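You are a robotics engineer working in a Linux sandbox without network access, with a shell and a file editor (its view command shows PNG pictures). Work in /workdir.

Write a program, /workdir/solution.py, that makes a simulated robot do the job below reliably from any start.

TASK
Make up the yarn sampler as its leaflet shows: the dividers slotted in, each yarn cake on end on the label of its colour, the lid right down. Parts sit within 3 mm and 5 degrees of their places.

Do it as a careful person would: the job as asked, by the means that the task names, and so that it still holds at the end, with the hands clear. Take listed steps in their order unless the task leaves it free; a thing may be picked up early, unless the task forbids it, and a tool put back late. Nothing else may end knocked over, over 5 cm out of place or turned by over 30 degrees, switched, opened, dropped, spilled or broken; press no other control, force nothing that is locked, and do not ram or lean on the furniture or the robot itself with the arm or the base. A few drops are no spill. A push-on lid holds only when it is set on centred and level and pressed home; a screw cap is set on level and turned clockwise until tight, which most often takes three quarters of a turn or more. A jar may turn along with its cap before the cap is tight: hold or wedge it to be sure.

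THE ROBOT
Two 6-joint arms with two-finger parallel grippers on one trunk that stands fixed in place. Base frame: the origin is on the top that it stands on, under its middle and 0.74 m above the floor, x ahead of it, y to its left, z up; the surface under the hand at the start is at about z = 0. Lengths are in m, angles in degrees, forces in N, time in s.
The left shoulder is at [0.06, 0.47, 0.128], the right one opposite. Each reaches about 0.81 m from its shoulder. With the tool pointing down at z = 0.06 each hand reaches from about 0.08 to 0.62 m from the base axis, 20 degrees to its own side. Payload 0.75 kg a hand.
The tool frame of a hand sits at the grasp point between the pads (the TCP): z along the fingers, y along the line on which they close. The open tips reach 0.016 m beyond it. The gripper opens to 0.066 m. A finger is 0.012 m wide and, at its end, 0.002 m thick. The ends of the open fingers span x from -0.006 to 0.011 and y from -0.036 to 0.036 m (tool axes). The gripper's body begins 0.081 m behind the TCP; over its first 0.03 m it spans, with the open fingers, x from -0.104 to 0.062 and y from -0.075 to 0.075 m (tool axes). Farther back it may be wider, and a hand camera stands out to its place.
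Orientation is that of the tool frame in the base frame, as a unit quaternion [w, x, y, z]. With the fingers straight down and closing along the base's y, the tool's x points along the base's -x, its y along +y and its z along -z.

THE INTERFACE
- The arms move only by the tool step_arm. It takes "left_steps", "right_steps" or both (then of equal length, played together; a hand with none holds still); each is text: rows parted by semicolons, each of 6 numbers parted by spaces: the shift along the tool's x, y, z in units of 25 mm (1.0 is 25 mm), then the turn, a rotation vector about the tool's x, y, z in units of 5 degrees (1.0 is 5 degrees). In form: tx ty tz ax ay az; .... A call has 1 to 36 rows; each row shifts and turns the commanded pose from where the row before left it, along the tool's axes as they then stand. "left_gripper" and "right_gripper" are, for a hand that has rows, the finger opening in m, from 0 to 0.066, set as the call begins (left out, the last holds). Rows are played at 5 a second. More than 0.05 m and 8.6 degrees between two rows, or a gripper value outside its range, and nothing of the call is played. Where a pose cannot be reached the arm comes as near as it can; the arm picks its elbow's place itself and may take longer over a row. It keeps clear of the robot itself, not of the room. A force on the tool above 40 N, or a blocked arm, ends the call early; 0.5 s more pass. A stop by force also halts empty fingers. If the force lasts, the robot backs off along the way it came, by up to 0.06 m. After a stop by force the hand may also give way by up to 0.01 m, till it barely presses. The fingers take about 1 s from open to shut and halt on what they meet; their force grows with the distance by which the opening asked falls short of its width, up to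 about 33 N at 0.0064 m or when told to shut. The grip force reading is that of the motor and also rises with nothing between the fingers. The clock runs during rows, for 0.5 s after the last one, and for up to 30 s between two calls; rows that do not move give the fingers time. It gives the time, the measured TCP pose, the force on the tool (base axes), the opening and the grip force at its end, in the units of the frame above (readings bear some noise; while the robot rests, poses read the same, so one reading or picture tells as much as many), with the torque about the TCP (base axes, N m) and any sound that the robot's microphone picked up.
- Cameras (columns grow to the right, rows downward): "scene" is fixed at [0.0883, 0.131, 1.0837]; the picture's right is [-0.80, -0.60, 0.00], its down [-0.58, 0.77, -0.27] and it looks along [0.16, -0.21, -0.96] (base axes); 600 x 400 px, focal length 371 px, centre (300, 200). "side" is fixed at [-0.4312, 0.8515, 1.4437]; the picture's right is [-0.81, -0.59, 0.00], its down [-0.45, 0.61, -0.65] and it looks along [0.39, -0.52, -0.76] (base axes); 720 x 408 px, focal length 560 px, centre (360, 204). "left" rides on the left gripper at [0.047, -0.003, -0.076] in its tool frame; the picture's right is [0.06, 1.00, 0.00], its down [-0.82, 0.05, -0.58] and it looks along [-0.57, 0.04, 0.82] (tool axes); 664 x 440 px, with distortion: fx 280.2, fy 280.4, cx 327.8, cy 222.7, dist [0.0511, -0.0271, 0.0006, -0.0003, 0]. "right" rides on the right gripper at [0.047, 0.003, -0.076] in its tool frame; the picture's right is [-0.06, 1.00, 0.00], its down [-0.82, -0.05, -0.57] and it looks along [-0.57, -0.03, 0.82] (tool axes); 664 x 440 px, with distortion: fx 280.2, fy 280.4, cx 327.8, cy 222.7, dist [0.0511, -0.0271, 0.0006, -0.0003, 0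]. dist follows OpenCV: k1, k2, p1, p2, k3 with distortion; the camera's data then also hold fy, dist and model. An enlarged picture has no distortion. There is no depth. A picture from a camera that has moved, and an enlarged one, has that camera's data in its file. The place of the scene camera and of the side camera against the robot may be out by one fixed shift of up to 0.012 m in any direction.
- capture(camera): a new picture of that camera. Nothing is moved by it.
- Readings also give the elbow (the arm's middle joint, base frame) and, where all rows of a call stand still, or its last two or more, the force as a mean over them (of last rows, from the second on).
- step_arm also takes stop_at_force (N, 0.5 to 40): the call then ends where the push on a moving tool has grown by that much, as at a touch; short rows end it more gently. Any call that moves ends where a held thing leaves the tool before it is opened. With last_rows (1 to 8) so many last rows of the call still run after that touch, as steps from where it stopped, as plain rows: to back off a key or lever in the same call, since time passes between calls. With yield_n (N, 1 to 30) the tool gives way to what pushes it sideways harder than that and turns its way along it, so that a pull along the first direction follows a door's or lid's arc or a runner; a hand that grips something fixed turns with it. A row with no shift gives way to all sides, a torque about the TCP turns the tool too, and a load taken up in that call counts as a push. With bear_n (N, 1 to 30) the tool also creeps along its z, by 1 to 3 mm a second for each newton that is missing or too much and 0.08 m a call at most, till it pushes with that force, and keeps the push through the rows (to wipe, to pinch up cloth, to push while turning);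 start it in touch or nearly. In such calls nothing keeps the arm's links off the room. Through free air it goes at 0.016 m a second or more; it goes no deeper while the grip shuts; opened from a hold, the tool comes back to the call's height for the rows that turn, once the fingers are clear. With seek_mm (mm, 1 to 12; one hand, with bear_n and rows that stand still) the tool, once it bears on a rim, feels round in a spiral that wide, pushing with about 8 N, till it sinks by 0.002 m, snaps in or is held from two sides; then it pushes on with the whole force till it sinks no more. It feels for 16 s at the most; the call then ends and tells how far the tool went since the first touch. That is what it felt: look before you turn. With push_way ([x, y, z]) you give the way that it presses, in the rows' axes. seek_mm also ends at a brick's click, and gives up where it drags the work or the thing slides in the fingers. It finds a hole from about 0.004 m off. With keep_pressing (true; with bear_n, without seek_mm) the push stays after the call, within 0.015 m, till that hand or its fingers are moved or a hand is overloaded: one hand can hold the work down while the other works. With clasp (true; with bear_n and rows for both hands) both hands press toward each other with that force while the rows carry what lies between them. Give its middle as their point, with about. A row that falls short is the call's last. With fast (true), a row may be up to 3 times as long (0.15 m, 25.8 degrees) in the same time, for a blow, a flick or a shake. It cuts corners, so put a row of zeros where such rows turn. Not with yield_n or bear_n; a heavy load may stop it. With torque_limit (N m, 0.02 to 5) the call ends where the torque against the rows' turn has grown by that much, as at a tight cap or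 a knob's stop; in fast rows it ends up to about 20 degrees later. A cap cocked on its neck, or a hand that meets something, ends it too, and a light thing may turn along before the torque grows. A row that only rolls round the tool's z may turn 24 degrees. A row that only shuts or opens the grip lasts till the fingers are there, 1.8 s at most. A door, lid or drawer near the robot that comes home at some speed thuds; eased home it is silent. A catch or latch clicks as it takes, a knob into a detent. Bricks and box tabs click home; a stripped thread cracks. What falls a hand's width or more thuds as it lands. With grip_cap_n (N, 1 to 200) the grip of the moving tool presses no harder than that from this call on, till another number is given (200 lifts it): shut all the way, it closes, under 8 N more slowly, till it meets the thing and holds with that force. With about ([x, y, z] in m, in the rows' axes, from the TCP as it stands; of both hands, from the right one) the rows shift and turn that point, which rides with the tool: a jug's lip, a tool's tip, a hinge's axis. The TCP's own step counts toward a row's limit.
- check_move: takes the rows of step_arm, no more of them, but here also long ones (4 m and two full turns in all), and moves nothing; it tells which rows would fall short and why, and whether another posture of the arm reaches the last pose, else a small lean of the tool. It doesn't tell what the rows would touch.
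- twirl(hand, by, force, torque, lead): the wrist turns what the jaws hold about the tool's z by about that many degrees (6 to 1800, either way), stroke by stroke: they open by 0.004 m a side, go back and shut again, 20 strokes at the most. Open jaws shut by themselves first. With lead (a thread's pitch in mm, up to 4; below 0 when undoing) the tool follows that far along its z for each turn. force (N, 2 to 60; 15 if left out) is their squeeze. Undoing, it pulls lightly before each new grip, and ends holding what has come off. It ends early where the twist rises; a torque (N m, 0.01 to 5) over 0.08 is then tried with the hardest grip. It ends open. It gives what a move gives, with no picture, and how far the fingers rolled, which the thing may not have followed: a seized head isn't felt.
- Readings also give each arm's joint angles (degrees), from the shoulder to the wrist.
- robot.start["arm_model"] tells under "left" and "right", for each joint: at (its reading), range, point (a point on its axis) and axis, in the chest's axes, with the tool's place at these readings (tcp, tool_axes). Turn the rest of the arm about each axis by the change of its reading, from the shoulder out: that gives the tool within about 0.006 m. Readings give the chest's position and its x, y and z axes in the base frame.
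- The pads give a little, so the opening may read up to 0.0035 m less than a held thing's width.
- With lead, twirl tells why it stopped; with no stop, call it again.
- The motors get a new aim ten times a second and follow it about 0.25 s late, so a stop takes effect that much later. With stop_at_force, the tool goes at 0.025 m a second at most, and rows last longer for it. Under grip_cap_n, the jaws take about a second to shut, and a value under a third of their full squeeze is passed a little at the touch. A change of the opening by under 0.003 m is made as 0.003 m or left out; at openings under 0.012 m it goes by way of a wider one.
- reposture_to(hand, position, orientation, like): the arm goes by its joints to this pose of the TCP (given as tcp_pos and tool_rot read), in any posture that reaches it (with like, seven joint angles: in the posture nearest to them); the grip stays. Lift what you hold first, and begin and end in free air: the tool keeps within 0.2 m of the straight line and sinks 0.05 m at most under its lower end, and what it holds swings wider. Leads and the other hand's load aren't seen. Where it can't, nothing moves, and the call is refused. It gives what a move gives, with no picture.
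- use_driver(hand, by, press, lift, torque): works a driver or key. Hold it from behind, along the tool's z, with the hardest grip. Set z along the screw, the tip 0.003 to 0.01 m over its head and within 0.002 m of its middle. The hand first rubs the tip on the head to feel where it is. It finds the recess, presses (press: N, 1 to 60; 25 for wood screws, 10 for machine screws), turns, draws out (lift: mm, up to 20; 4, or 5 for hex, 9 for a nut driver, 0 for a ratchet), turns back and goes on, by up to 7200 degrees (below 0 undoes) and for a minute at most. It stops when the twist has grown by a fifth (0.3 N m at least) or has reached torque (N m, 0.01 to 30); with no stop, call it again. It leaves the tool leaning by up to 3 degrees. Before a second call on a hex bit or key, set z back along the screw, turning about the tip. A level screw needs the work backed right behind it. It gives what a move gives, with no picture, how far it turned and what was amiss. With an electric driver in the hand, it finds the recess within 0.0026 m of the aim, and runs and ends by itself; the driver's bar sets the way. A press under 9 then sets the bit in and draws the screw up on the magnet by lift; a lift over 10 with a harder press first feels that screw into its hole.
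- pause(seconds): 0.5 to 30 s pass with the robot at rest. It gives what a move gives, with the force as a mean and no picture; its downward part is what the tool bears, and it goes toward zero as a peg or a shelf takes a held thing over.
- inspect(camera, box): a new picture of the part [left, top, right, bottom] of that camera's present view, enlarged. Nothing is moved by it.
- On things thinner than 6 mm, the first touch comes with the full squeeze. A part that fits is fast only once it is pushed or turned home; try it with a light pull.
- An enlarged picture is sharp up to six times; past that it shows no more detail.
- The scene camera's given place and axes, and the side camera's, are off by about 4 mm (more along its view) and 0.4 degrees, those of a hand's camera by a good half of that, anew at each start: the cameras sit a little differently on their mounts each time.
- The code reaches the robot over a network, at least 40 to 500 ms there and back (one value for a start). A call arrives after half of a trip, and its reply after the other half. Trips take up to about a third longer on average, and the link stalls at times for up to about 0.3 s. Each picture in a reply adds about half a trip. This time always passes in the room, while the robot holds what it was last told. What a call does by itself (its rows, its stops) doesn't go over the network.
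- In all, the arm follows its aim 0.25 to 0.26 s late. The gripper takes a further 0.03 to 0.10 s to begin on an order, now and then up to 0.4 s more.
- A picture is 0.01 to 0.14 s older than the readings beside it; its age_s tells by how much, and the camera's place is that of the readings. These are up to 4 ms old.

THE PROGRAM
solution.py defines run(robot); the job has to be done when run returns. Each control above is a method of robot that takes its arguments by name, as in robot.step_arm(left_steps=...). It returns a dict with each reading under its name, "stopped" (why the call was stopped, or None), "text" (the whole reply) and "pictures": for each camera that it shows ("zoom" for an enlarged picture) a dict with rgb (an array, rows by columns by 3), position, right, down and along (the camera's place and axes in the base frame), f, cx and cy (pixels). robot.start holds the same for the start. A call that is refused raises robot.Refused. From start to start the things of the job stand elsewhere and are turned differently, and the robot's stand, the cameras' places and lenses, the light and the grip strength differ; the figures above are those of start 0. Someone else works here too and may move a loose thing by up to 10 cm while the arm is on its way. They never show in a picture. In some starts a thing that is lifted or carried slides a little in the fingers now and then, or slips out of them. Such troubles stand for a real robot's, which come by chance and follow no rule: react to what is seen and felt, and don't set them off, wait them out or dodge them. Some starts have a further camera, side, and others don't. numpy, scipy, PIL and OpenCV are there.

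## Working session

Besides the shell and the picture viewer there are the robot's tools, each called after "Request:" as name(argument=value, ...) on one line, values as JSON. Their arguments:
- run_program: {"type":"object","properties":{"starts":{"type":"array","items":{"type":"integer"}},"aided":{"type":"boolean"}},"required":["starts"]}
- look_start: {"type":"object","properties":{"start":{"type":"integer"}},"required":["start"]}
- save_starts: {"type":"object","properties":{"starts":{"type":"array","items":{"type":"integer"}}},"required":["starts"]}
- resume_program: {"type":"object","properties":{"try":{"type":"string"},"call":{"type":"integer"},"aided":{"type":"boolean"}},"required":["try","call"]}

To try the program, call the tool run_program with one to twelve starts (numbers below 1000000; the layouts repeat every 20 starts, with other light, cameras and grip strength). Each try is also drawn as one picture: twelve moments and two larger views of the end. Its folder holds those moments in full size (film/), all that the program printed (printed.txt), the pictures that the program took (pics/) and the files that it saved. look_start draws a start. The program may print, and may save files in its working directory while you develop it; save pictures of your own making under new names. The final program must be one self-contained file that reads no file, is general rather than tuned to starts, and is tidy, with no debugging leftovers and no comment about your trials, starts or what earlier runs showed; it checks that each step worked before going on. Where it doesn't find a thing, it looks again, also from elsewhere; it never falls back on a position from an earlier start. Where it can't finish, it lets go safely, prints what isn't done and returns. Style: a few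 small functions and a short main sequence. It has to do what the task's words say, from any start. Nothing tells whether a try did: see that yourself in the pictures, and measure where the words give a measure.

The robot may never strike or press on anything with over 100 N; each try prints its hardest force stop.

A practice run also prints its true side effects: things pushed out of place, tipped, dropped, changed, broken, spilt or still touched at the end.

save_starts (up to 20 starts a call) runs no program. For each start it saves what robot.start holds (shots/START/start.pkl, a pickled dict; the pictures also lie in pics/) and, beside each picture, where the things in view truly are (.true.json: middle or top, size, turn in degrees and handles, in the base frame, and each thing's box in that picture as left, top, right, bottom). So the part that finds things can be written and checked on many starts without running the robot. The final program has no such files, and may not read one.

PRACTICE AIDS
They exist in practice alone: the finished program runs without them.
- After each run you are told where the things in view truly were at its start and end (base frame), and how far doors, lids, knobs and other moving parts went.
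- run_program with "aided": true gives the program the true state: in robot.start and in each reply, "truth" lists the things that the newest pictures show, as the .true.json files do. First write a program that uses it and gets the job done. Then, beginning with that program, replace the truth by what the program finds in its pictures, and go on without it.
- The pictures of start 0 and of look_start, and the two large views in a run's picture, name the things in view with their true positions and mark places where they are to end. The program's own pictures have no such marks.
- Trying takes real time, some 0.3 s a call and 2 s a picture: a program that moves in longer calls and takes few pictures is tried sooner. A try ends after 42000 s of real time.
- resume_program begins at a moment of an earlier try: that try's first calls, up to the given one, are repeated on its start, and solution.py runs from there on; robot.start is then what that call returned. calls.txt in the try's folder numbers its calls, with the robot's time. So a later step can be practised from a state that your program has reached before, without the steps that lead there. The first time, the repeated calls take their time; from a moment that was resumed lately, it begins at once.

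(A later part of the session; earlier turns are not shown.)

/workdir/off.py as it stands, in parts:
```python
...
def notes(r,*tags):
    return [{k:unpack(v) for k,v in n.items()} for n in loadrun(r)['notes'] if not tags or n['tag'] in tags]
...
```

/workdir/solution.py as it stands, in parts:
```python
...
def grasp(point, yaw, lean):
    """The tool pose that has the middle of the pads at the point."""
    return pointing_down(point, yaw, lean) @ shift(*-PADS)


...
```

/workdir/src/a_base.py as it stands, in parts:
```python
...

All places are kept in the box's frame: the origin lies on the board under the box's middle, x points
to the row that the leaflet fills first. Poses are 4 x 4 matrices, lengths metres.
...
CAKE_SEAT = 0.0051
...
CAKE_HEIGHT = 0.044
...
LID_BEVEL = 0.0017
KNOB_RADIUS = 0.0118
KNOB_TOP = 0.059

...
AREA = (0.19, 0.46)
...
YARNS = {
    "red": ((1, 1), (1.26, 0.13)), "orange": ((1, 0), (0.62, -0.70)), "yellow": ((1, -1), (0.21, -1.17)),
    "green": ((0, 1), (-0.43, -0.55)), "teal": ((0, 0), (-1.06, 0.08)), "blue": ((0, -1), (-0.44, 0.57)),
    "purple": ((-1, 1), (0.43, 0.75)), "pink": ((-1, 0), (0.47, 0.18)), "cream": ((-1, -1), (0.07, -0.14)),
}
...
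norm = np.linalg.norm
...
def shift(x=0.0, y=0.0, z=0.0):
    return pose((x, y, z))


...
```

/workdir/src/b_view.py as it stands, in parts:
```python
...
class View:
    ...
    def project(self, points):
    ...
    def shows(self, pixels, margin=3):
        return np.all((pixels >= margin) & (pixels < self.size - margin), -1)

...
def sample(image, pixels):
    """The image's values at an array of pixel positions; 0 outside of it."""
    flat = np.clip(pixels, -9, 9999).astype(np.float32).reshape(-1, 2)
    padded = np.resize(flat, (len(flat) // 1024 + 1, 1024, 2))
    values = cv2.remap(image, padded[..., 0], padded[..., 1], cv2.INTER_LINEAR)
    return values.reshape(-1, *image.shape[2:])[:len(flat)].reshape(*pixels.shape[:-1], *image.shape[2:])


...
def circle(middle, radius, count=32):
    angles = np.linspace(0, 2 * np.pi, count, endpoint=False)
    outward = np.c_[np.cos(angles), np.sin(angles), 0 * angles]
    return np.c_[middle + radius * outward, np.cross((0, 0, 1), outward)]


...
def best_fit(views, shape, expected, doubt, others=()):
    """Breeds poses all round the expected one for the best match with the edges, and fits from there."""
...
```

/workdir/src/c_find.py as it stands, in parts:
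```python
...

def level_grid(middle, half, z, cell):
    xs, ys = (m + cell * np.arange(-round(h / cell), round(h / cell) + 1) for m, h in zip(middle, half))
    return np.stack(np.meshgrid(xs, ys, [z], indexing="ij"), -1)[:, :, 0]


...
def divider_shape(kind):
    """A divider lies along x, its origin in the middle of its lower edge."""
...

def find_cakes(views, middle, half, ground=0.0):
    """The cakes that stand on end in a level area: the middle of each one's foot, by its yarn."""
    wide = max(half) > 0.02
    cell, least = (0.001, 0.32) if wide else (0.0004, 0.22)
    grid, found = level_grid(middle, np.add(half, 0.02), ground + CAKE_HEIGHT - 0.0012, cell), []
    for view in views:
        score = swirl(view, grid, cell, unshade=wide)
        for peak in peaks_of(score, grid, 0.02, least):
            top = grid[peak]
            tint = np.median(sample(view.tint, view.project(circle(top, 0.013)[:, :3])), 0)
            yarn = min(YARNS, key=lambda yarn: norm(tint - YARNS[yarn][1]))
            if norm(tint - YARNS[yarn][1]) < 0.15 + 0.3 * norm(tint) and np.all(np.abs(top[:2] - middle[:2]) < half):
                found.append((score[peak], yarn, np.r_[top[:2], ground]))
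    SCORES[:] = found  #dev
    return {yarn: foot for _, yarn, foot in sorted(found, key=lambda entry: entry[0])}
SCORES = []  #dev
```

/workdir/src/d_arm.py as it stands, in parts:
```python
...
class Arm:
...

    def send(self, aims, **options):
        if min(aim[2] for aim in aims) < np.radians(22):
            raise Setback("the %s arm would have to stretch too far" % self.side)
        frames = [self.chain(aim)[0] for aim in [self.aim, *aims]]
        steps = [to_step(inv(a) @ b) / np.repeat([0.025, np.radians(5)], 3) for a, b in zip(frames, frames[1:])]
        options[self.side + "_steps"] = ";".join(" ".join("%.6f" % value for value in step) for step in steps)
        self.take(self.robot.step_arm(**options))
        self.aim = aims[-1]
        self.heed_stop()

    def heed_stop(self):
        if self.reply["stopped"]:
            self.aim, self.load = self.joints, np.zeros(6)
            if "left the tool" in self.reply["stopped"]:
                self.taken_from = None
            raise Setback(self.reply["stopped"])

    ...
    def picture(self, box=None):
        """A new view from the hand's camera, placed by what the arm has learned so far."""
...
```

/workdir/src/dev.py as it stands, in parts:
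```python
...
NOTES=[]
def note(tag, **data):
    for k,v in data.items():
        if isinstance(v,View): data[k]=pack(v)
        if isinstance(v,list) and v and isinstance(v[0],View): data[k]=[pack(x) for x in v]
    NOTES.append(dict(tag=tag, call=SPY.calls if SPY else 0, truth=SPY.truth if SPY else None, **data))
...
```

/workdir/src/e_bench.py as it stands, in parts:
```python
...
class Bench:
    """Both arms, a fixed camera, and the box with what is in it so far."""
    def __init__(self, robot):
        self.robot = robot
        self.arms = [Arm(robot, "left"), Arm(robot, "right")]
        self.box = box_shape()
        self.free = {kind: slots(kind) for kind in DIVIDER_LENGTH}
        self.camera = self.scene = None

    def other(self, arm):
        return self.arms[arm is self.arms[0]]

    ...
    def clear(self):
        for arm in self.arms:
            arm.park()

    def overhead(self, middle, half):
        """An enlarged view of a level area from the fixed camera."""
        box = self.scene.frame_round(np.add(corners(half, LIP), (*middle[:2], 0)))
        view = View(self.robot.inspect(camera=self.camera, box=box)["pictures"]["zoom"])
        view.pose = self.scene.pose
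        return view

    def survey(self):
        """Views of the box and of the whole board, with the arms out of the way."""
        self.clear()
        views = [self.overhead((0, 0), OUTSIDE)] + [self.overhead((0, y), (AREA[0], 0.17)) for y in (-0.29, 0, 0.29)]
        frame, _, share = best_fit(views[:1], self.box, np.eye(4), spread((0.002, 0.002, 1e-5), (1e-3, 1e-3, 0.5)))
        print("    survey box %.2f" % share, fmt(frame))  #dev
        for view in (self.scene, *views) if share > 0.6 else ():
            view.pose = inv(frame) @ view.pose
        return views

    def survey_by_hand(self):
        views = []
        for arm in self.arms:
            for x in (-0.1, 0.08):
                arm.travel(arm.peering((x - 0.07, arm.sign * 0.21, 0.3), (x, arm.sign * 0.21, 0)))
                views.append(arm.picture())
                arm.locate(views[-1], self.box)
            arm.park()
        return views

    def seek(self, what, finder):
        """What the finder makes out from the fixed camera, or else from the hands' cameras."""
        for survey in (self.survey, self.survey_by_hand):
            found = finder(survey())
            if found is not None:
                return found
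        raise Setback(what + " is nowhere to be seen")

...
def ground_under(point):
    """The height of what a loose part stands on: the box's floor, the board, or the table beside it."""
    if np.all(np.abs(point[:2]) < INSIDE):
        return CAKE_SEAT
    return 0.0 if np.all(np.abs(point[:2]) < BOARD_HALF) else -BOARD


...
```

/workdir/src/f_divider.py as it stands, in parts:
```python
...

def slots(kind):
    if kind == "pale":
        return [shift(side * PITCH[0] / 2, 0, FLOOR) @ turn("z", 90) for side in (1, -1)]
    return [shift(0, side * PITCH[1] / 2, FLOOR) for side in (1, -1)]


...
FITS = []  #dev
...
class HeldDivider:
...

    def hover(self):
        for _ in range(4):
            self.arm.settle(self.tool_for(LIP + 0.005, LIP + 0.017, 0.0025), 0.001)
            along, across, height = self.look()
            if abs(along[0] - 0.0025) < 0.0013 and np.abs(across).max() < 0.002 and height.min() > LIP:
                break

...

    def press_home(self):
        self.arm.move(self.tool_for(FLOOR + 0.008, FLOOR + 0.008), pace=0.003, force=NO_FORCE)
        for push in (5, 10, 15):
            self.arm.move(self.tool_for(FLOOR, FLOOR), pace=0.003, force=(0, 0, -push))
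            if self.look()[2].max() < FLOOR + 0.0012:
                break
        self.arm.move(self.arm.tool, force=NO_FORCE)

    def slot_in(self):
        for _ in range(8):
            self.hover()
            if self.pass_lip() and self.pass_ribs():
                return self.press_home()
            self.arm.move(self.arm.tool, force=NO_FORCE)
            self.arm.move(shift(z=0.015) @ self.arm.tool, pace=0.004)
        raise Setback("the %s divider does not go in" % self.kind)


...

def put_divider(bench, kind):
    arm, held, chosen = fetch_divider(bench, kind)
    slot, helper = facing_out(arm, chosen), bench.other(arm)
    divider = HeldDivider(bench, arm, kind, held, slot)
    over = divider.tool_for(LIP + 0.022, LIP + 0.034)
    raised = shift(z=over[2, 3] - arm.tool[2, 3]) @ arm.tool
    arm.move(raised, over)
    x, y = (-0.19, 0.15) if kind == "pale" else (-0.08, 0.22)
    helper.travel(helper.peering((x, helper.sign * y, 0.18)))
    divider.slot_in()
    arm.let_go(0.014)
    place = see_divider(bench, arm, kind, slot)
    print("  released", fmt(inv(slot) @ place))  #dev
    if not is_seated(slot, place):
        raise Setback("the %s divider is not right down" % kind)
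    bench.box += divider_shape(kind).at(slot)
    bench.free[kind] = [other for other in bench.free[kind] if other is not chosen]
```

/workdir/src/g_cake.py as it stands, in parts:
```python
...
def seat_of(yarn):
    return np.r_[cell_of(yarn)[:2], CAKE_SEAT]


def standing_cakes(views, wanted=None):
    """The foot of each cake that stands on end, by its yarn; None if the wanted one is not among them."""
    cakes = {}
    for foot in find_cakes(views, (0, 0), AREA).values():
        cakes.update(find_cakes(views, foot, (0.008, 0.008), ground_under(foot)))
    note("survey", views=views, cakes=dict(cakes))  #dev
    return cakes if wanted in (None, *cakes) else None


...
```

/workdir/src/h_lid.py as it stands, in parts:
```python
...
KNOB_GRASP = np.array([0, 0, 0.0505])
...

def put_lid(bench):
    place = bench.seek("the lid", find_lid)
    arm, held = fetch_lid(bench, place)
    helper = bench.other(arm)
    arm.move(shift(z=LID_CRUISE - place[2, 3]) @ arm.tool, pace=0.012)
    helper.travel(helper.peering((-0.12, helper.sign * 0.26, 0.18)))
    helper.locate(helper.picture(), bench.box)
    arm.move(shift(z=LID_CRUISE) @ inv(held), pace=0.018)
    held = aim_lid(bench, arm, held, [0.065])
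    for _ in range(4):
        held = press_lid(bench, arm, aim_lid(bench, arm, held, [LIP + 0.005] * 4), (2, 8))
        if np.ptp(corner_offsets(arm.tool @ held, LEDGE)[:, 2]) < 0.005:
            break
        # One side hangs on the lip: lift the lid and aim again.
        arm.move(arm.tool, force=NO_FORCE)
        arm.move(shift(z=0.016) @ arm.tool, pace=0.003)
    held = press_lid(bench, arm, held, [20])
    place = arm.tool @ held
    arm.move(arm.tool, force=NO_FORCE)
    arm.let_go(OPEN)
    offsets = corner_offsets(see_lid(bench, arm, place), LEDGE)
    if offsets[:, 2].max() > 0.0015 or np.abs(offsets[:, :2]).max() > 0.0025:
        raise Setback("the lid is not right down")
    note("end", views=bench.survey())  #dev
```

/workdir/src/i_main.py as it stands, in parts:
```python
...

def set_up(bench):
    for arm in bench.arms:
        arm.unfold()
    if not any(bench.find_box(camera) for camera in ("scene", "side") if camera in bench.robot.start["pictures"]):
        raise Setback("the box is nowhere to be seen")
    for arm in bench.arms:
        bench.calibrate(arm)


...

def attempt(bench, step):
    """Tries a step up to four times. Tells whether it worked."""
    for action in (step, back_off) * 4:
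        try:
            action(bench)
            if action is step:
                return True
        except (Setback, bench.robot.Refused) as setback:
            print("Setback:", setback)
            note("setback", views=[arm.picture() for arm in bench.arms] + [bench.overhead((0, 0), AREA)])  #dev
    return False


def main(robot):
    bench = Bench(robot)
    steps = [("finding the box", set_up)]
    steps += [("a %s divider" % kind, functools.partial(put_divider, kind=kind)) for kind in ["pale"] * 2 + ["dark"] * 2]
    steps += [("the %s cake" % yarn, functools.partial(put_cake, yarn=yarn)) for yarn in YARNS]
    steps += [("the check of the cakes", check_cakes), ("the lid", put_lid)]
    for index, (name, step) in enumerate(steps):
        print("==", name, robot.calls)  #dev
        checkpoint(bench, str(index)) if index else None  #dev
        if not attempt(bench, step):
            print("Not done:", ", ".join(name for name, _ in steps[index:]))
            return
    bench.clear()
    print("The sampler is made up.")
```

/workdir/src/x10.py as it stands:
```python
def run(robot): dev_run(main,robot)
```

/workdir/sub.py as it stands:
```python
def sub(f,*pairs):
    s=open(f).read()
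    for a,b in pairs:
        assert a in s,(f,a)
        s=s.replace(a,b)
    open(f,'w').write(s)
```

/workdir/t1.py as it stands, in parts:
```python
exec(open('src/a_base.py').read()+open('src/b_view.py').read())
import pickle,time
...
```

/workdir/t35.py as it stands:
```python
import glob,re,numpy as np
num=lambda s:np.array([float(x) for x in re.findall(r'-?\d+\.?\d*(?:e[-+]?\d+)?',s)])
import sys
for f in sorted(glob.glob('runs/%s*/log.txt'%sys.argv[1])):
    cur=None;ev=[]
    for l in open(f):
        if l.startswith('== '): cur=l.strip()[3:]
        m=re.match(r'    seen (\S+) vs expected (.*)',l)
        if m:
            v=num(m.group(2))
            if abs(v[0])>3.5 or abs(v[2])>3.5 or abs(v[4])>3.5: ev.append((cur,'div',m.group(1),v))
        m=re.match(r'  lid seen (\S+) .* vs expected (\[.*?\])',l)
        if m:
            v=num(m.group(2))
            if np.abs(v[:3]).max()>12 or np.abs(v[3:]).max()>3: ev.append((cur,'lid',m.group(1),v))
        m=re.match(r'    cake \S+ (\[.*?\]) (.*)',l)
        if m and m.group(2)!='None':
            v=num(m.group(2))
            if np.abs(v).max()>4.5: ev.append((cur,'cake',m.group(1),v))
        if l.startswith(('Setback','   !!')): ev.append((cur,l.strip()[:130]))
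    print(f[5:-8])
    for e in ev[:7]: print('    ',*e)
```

View /workdir/v/a.png

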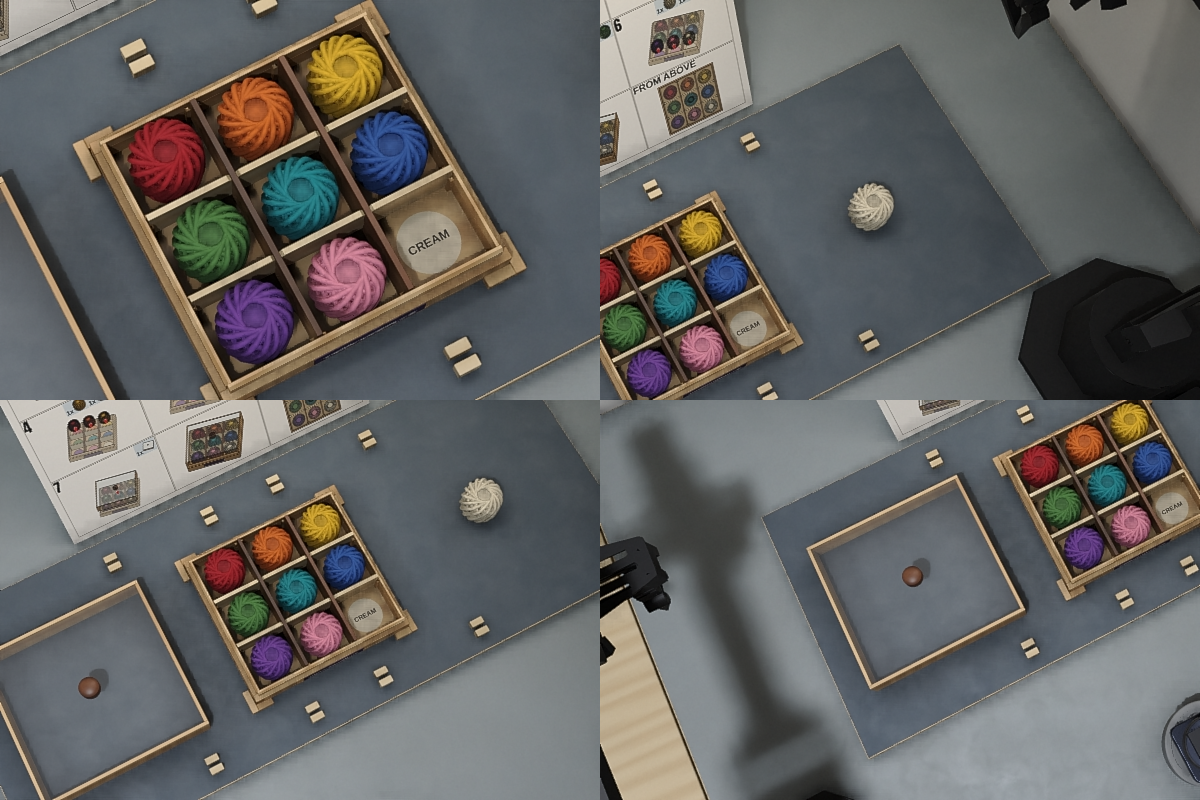

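```bash
cd /workdir && cat > t61.py <<'E'
from off import *
n=notes('027_start3138','survey')[-1]
for k,v in enumerate(n['views']): print(k,{y:(f*1e3).round(1) for y,f in find_cakes([v],seat_of('red'),(0.008,0.008),CAKE_SEAT).items()})
E
echo before; python t61.py; python - <<'E'
from sub import sub
sub('src/c_find.py',('''            top = grid[peak]
            tint = np.median(sample(view.tint, view.project(circle(top, 0.013)[:, :3])), 0)
            yarn = min(YARNS, key=lambda yarn: norm(tint - YARNS[yarn][1]))
            if norm(tint - YARNS[yarn][1]) < 0.15 + 0.3 * norm(tint) and np.all(np.abs(top[:2] - middle[:2]) < half):
                found.append((score[peak], yarn, np.r_[top[:2], ground]))
''','''            top = grid[peak]
            yarn = yarn_at(view, top)
            if yarn and np.all(np.abs(top[:2] - middle[:2]) < half):
                found.append((score[peak], yarn, np.r_[top[:2], ground]))
'''),
('''def find_cakes(''','''def yarn_at(view, top):
    """The yarn whose colour a cake's end has; None if it has another or is not wholly in view."""
    ring, rim = (view.project(circle(top, radius)[:, :3]) for radius in (0.013, 0.019))
    tint = np.median(sample(view.tint, ring), 0)
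    yarn = min(YARNS, key=lambda yarn: norm(tint - YARNS[yarn][1]))
    return yarn if view.shows(rim).all() and norm(tint - YARNS[yarn][1]) < 0.15 + 0.3 * norm(tint) else None


def find_cakes('''))
sub('src/g_cake.py',('''    for foot in find_cakes(views, (0, 0), AREA).values():
        cakes.update(find_cakes(views, foot, (0.008, 0.008), ground_under(foot)))
''','''    for yarn, foot in find_cakes(views, (0, 0), AREA).items():
        closely = find_cakes(views, foot, (0.008, 0.008), ground_under(foot))
        if yarn in closely:
            cakes[yarn] = closely[yarn]
'''))
sub('src/e_bench.py',('''    def survey_by_hand(self):
        views = []
''','''    def survey_by_hand(self):
        """Views of the whole board from the hands' cameras."""
        self.clear()
        views = []
'''),
('''        """What the finder makes out from the fixed camera, or else from the hands' cameras."""
        for survey in (self.survey, self.survey_by_hand):
''','''        """What the finder makes out in one kind of survey, or else in the other."""
        surveys = [self.survey, self.survey_by_hand]
        for survey in reversed(surveys) if self.hands_first else surveys:
'''),
('''        self.camera = self.scene = None
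''','''        self.camera = self.scene = None
        self.hands_first = False
'''))
s=open('src/i_main.py').read()
i,j=s.index('def attempt'),s.index('def main')
s=s[:i]+'''def succeeds(bench, action):
    try:
        action(bench)
    except (Setback, bench.robot.Refused) as setback:
        print("Setback:", setback)
        note("setback", views=[arm.picture() for arm in bench.arms] + [bench.overhead((0, 0), AREA)])  #dev
        return False
    return True


def attempt(bench, step):
    """Tries a step up to five times, once of them seeking by the hands' cameras first. Tells whether it worked."""
    for count in range(5):
        bench.hands_first = count == 2
        if succeeds(bench, step):
            return True
        succeeds(bench, back_off)
    return False


'''+s[j:]
open('src/i_main.py','w').write(s)
E
echo after; python t61.py
cat > t62.py <<'E'
from off import *
from multiprocessing import Pool
def job(d):
    out=[]
    for k,n in enumerate(notes(d[5:],'survey')):
        if k%2: continue
        c=standing_cakes(n['views']); NOTES.clear()
        bad=[(y,None if y not in c else ((c[y]-n['cakes'].get(y,0))*1e3).round(1)) for y in YARNS if y not in c or y not in n['cakes'] or norm(c[y]-n['cakes'][y])>0.0009]
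        if bad: out.append((d[5:],k,bad))
    miss=0;N=[n for n in notes(d[5:],'cake') if n['seen'] is not None]
    for n in N: miss+=yarn_at(n['view'],n['seen']+(0,0,CAKE_HEIGHT-0.0012))!=n['yarn']
    return out,miss,len(N)
for r in Pool(2).map(job,sorted(glob.glob('runs/027*'))): print(r)
E
time python t62.py
```

```text
before
0 {'red': array([61.2, 64. ,  5.1])}
1 {'pink': array([60.4, 63.2,  5.1])}
2 {'red': array([61.2, 64. ,  5.1])}
3 {'red': array([61.6, 64. ,  5.1])}
after
0 {'red': array([61.2, 64. ,  5.1])}
1 {}
2 {'red': array([61.2, 64. ,  5.1])}
3 {'red': array([61.6, 64. ,  5.1])}
([], 0, 43)
([], 0, 48)
([], 0, 40)
([], 0, 62)
([], 0, 44)
([], 0, 42)
([('027_start3138', 20, [('pink', array([-121.6,  -64. ,    0. ]))]), ('027_start3138', 22, [('pink', array([-121.6,  -64.2,    0. ]))])], 0, 50)
([], 0, 42)
([('027_start3160', 2, [('blue', array([-0.4, -1.2,  0. ]))])], 0, 45)
([], 0, 46)
([], 0, 40)
([], 0, 43)
real	1m20.510s
user	2m32.430s
sys	0m4.486s
```

```bash
cd /workdir && python t35.py 027 | cut -c1-150; python - <<'E'
import glob,re,numpy as np
np.set_printoptions(suppress=True, precision=2, linewidth=220)
num=lambda s:np.array([float(x) for x in re.findall(r'-?\d+\.?\d*(?:e[-+]?\d+)?',s)])
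R=[];S=[];W={};L=[];H=[];B=[];C=[]
for f in sorted(glob.glob('runs/02[2357]*/log.txt')):
    T=open(f).read().split('\n'); last=None
    for i,l in enumerate(T):
        if l.startswith('  released'): R.append(num(l))
        m=re.match(r'    seen (\S+)',l)
        if m: S.append(float(m.group(1)))
        m=re.match(r'  gripped the (.*) (left|right) (\S+)',l)
        if m: W.setdefault(m.group(1).split()[-1],[]).append(float(m.group(3))*1e3)
        m=re.match(r'  lid seen (\S+) (\[.*?\])',l)
        if m: last=num(m.group(2)); H.append(float(m.group(1)))
        m=re.match(r'    survey box (\S+)',l)
        if m and f>'runs/025': B.append(float(m.group(1)))
    if last is not None: L.append(last)
    calls=[int(x) for x in re.findall(r'CHECKPOINT \d+ call (\d+)','\n'.join(T))]
    C+=list(np.diff(calls[:5]))
print('released',len(R),'\n',np.percentile(R,[0,1,50,99,100],axis=0))
print('seen',np.percentile(S,[0,1,5,50])); print({k:(min(v),max(v)) for k,v in W.items()})
print('lid end\n',np.percentile(L,[0,50,100],axis=0), np.percentile(H,[0,1,5,50])); print('survey',np.percentile(B,[0,1,5,50])); print('calls per divider',np.percentile(C,[0,50,90,99,100]))
E
```

```text
027_start3012
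027_start3033
     the blue cake 457 Setback: the blue cake is not where it should be
027_start3054
027_start3075
027_start3096
027_start3117
027_start3138
     a dark divider 143 div 0.73 [ 2.41  0.47  4.43  0.34  0.25 -0.01]
     a dark divider 207 div 0.83 [0.96 0.23 4.03 0.06 0.13 0.19]
     the orange cake 321 Setback: the orange cake is not where it should be
     the pink cake 592 Setback: the pink cake is not where it should be
     the pink cake 592 Setback: the pink cake is not where it should be
     the pink cake 592 Setback: the pink cake is not where it should be
     the pink cake 592 Setback: the pink cake is not where it should be
027_start3159
     the red cake 304 Setback: the red cake is not where it should be
027_start3160
     the yellow cake 321 Setback: the yellow cake is not where it should be
027_start3181
     a dark divider 138 div 0.71 [-1.39  0.24  3.66  0.47 -0.44 -0.2 ]
     the teal cake 351 Setback: the teal cake is not where it should be
027_start3202
027_start3223
released 191 
 [[-2.18 -0.84 -0.53 -0.96 -3.91 -0.45]
 [-1.4  -0.75 -0.5  -0.83 -0.15 -0.24]
 [-0.46  0.05  0.12  0.    0.1  -0.01]
 [ 0.53  0.63  0.6   0.92  0.29  0.19]
 [ 0.66  0.78 13.5   0.97  0.34  0.21]]
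seen [0.26 0.61 0.67 0.79]
{'divider': (2.7, 3.4), 'cake': (48.2, 49.099999999999994), 'knob': (22.8, 23.2)}
lid end
 [[-1.27 -0.91 19.99 -0.39 -0.29 -0.15]
 [-0.14  0.41 21.2   0.03  0.01  0.01]
 [ 0.9   1.32 22.68  0.36  0.73  0.27]] [0.6  0.61 0.66 0.76]
survey [0.57 0.61 0.7  0.83]
calls per divider [ 42.    50.    60.1   88.43 103.  ]
```

```bash
cd /workdir && grep -H "released" runs/02[2357]*/log.txt | grep "13\.5"; for f in runs/02[2357]*/log.txt; do grep -H -B1 "survey box 0\.[56]" $f | grep -v -E "survey box|^--" | cut -c1-70; done | grep -v "lid seen" | grep "02[57]" | head
```

```text
runs/023_start1140/log.txt:  released [-2.18  0.14 13.5  -0.72 -3.91  0.06]
runs/025_start2084/log.txt-  down [-0.28 -0.26  1.57]
runs/025_start2084/log.txt-  down [0.91 0.22 2.1 ]
runs/025_start2084/log.txt-CHECKPOINT 14 call 592
runs/025_start2084/log.txt-CHECKPOINT 15 call 596
runs/025_start2231/log.txt-  down [ 0.14 -0.44  1.23]
runs/025_start2231/log.txt-  down [-0.17  0.34  1.96]
runs/025_start2231/log.txt-CHECKPOINT 13 call 569
runs/027_start3096/log.txt-  down [ 0.23 -0.18  0.84]
runs/027_start3202/log.txt-  down [-0.23  0.11  0.87]
runs/027_start3202/log.txt-CHECKPOINT 13 call 495
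```

```bash
cd /workdir && python - <<'E'
from sub import sub
sub('src/e_bench.py',('''if share > 0.6 else ():''','''if share > 0.55 else ():'''))
sub('src/i_main.py',('''("the lid", put_lid)]''','''("the lid", put_lid), ("taking the hands away", Bench.clear)]'''),
('''    bench.clear()
    print("The sampler''','''    print("The sampler'''))
E
cat > final.sh <<'E'
#!/bin/bash
cd /workdir; cat src/[a-i]_*.py | grep -v '#dev$' | sed 's/^def main(robot)/def run(robot)/' | python -c "
import sys,re
s=sys.stdin.read()
s=re.sub(r'\n+(# -{20,} .*)\n', r'\n\n\n\1\n', s)
open('$1','w').write(s.rstrip()+'\n')"
E
chmod +x final.sh; ./final.sh /tmp/final.py; python -m pyflakes /tmp/final.py; python -m pycodestyle --max-line-length=120 /tmp/final.py 2>&1 | head; awk 'length>120{print FILENAME": "FNR": "length}' /tmp/final.py; wc /tmp/final.py; python - <<'E'
import re
s=open('/tmp/final.py').read()
for n in set(re.findall(r'^([A-Z_]+) =',s,re.M))|set(re.findall(r'def (\w+)',s)):
    if len(re.findall(r'\b'+n+r'\b',s))<2: print('unused',n)
print(re.findall(r'.*(?:print|note|fmt|SCORES|FITS|open\().*',s))
E
awk 'length>120' /tmp/final.py
```

```text
python3.13: No module named pycodestyle
/tmp/final.py: 335: 127
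/tmp/final.py: 880: 128
/tmp/final.py: 1169: 124
/tmp/final.py: 1299: 121
 1306  7639 61581 /tmp/final.py
unused __add__
unused run
unused KNOB_RADIUS
['        print("Setback:", setback)', '            print("Not done:", ", ".join(name for name, _ in steps[index:]))', '    print("The sampler is made up.")']
            sizes = random.choice([0, 1.5, 0.4, 0.1], (900, 6), p=[0.4, 0.2, 0.2, 0.2]) if len(best) > 1 or reach < 60 else 1.3
    fits = [best_fit(views, divider_shape(kind), place @ shift(y=y), doubt) for place in places[:4] for y in (-0.002, 0, 0.002)]
            plans.append((lean + twist / 10 + 100 * (arm.sign * place[1, 3] < 0), arm, start, grasp(KNOB_GRASP, yaw, lean)))
    steps += [("a %s divider" % kind, functools.partial(put_divider, kind=kind)) for kind in ["pale"] * 2 + ["dark"] * 2]
python3.13: No module named pyflakes
```

```bash
cd /workdir && python - <<'E'
from sub import sub
sub('src/a_base.py',('KNOB_RADIUS = 0.0118\n',''),
('''All places are kept in the box's frame''','''The fixed camera finds the parts; the hands' cameras measure each part against the box on its way in.
All places are kept in the box's frame'''))
sub('src/b_view.py',('''            sizes = random.choice([0, 1.5, 0.4, 0.1], (900, 6), p=[0.4, 0.2, 0.2, 0.2]) if len(best) > 1 or reach < 60 else 1.3
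''','''            first = len(best) == 1 and start is expected
            sizes = 1.3 if first else random.choice([0, 1.5, 0.4, 0.1], (900, 6), p=[0.4, 0.2, 0.2, 0.2])
'''))
sub('src/f_divider.py',('''    fits = [best_fit(views, divider_shape(kind), place @ shift(y=y), doubt) for place in places[:4] for y in (-0.002, 0, 0.002)]
''','''    guesses = [place @ shift(y=y) for place in places[:4] for y in (-0.002, 0, 0.002)]
    fits = [best_fit(views, divider_shape(kind), guess, doubt) for guess in guesses]
'''),
('''def slots(kind):
''','''def slots(kind):
    """The places in the box for the two dividers of a kind."""
'''),
('''    def hover(self):
''','''    def hover(self):
        """Brings the divider over its slot, the near end low."""
'''),
('''    def press_home(self):
''','''    def press_home(self):
        """Pushes the divider down, harder each time, until it is seen to stand on the floor."""
'''),
('''    def slot_in(self):
''','''    def slot_in(self):
        """Works the divider into its slot; where it catches, lifts it and begins again."""
'''),
('''def put_divider(bench, kind):
''','''def put_divider(bench, kind):
    """Brings a divider to its slot while the other hand looks on, and checks that it is right down."""
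'''))
sub('src/h_lid.py',('''            plans.append((lean + twist / 10 + 100 * (arm.sign * place[1, 3] < 0), arm, start, grasp(KNOB_GRASP, yaw, lean)))
''','''            cost = lean + twist / 10 + 100 * (arm.sign * place[1, 3] < 0)
            plans.append((cost, arm, start, grasp(KNOB_GRASP, yaw, lean)))
'''),
('''def put_lid(bench):
''','''def put_lid(bench):
    """Sets the lid on while the other hand looks on, presses it home and checks that it is right down."""
'''))
sub('src/i_main.py',('''    steps = [("finding the box", set_up)]
    steps += [("a %s divider" % kind, functools.partial(put_divider, kind=kind)) for kind in ["pale"] * 2 + ["dark"] * 2]
''','''    steps = [("finding the box", set_up)]
    for kind in ("pale", "dark"):
        steps += [("a %s divider" % kind, functools.partial(put_divider, kind=kind))] * 2
'''),
('''def set_up(bench):
''','''def set_up(bench):
    """Finds the box and teaches both arms where it is."""
'''))
sub('src/d_arm.py',('''    def send(self, aims, **options):
''','''    def send(self, aims, **options):
        """Commands these joint angles in turn, as rows of tool steps."""
'''),
('''    def heed_stop(self):
''','''    def heed_stop(self):
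        """A call that ended early, by force or by a lost part, is a setback."""
'''))
sub('src/c_find.py',('''def level_grid(middle, half, z, cell):
''','''def level_grid(middle, half, z, cell):
    """Points a cell apart that cover a level area."""
'''))
E
./final.sh solution.py; awk 'length>120' solution.py; python - <<'E'
import ast,builtins,symtable
s=open('solution.py').read(); g={}; exec(s,g)
def walk(t):
    for y in t.get_symbols():
        n=y.get_name()
        if y.is_global() and y.is_referenced() and n not in g and not hasattr(builtins,n): print('undefined',t.get_name(),n)
        if t.get_type()=='function' and y.is_local() and not y.is_referenced() and n!='_' and not any(n in [z.get_name() for z in c.get_symbols()] for c in t.get_children()): print('unused',t.get_name(),n)
    for c in t.get_children(): walk(c)
walk(symtable.symtable(s,'s','exec'))
E
sed -n '1,12p' solution.py; sed -n '/^# -* the job/,$p' solution.py; grep -n -i -E "dev|start [0-9]|run 0|trial|debug" solution.py
```

```text
unused corners half
unused corners z
unused walls inner
unused walls outer
unused walls low
unused walls high
unused hidden half
unused hidden rays
unused genexpr .0
unused genexpr .0
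unused search best
unused genexpr .0
unused genexpr .0
unused divider_marks tint
unused genexpr .0
unused divider_shape mouth
unused genexpr .0
unused genexpr .0
unused genexpr .0
unused gauge_play middle
unused travel height
unused calibrate out
unused least_lean spare
unused genexpr .0
unused wood_share end
unused find_divider taken
unused find_divider doubt
unused genexpr .0
unused cake_shape half
unused room_for_fingers obstacles
unused genexpr .0
unused check_cakes tolerance
unused check_cakes cakes
unused find_lid views
unused find_lid least
unused find_lid loose
unused genexpr .0
unused genexpr .0
"""Makes up the yarn sampler: pale dividers, dark dividers, nine cakes, lid.

The fixed camera finds the parts; the hands' cameras measure each part against the box on its way in.
All places are kept in the box's frame: the origin lies on the board under the box's middle, x points
to the row that the leaflet fills first. Poses are 4 x 4 matrices, lengths metres.
"""
import functools
import itertools

import cv2
import numpy as np
from scipy.linalg import block_diag
# ---------------------------------------------------------------- the job

def set_up(bench):
    """Finds the box and teaches both arms where it is."""
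    for arm in bench.arms:
        arm.unfold()
    if not any(bench.find_box(camera) for camera in ("scene", "side") if camera in bench.robot.start["pictures"]):
        raise Setback("the box is nowhere to be seen")
    for arm in bench.arms:
        bench.calibrate(arm)


def back_off(bench):
    """Sets down what a hand still holds where it was taken from, and clears the bench."""
    for arm in bench.arms:
        if arm.taken_from is not None and arm.width > 0.001:
            arm.travel(shift(z=0.015) @ arm.taken_from)
            arm.settle(shift(z=0.015) @ arm.taken_from)
            arm.move(arm.taken_from, pace=0.003, force=NO_FORCE)
        if arm.width < OPEN - 0.003:
            arm.let_go(arm.width + 0.006)
        arm.park()
        arm.unfold()


def succeeds(bench, action):
    try:
        action(bench)
    except (Setback, bench.robot.Refused) as setback:
        print("Setback:", setback)
        return False
    return True


def attempt(bench, step):
    """Tries a step up to five times, once of them seeking by the hands' cameras first. Tells whether it worked."""
    for count in range(5):
        bench.hands_first = count == 2
        if succeeds(bench, step):
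            return True
        succeeds(bench, back_off)
    return False


def run(robot):
    bench = Bench(robot)
    steps = [("finding the box", set_up)]
    for kind in ("pale", "dark"):
        steps += [("a %s divider" % kind, functools.partial(put_divider, kind=kind))] * 2
    steps += [("the %s cake" % yarn, functools.partial(put_cake, yarn=yarn)) for yarn in YARNS]
    steps += [("the check of the cakes", check_cakes), ("the lid", put_lid), ("taking the hands away", Bench.clear)]
    for index, (name, step) in enumerate(steps):
        if not attempt(bench, step):
            print("Not done:", ", ".join(name for name, _ in steps[index:]))
            return
    print("The sampler is made up.")
```

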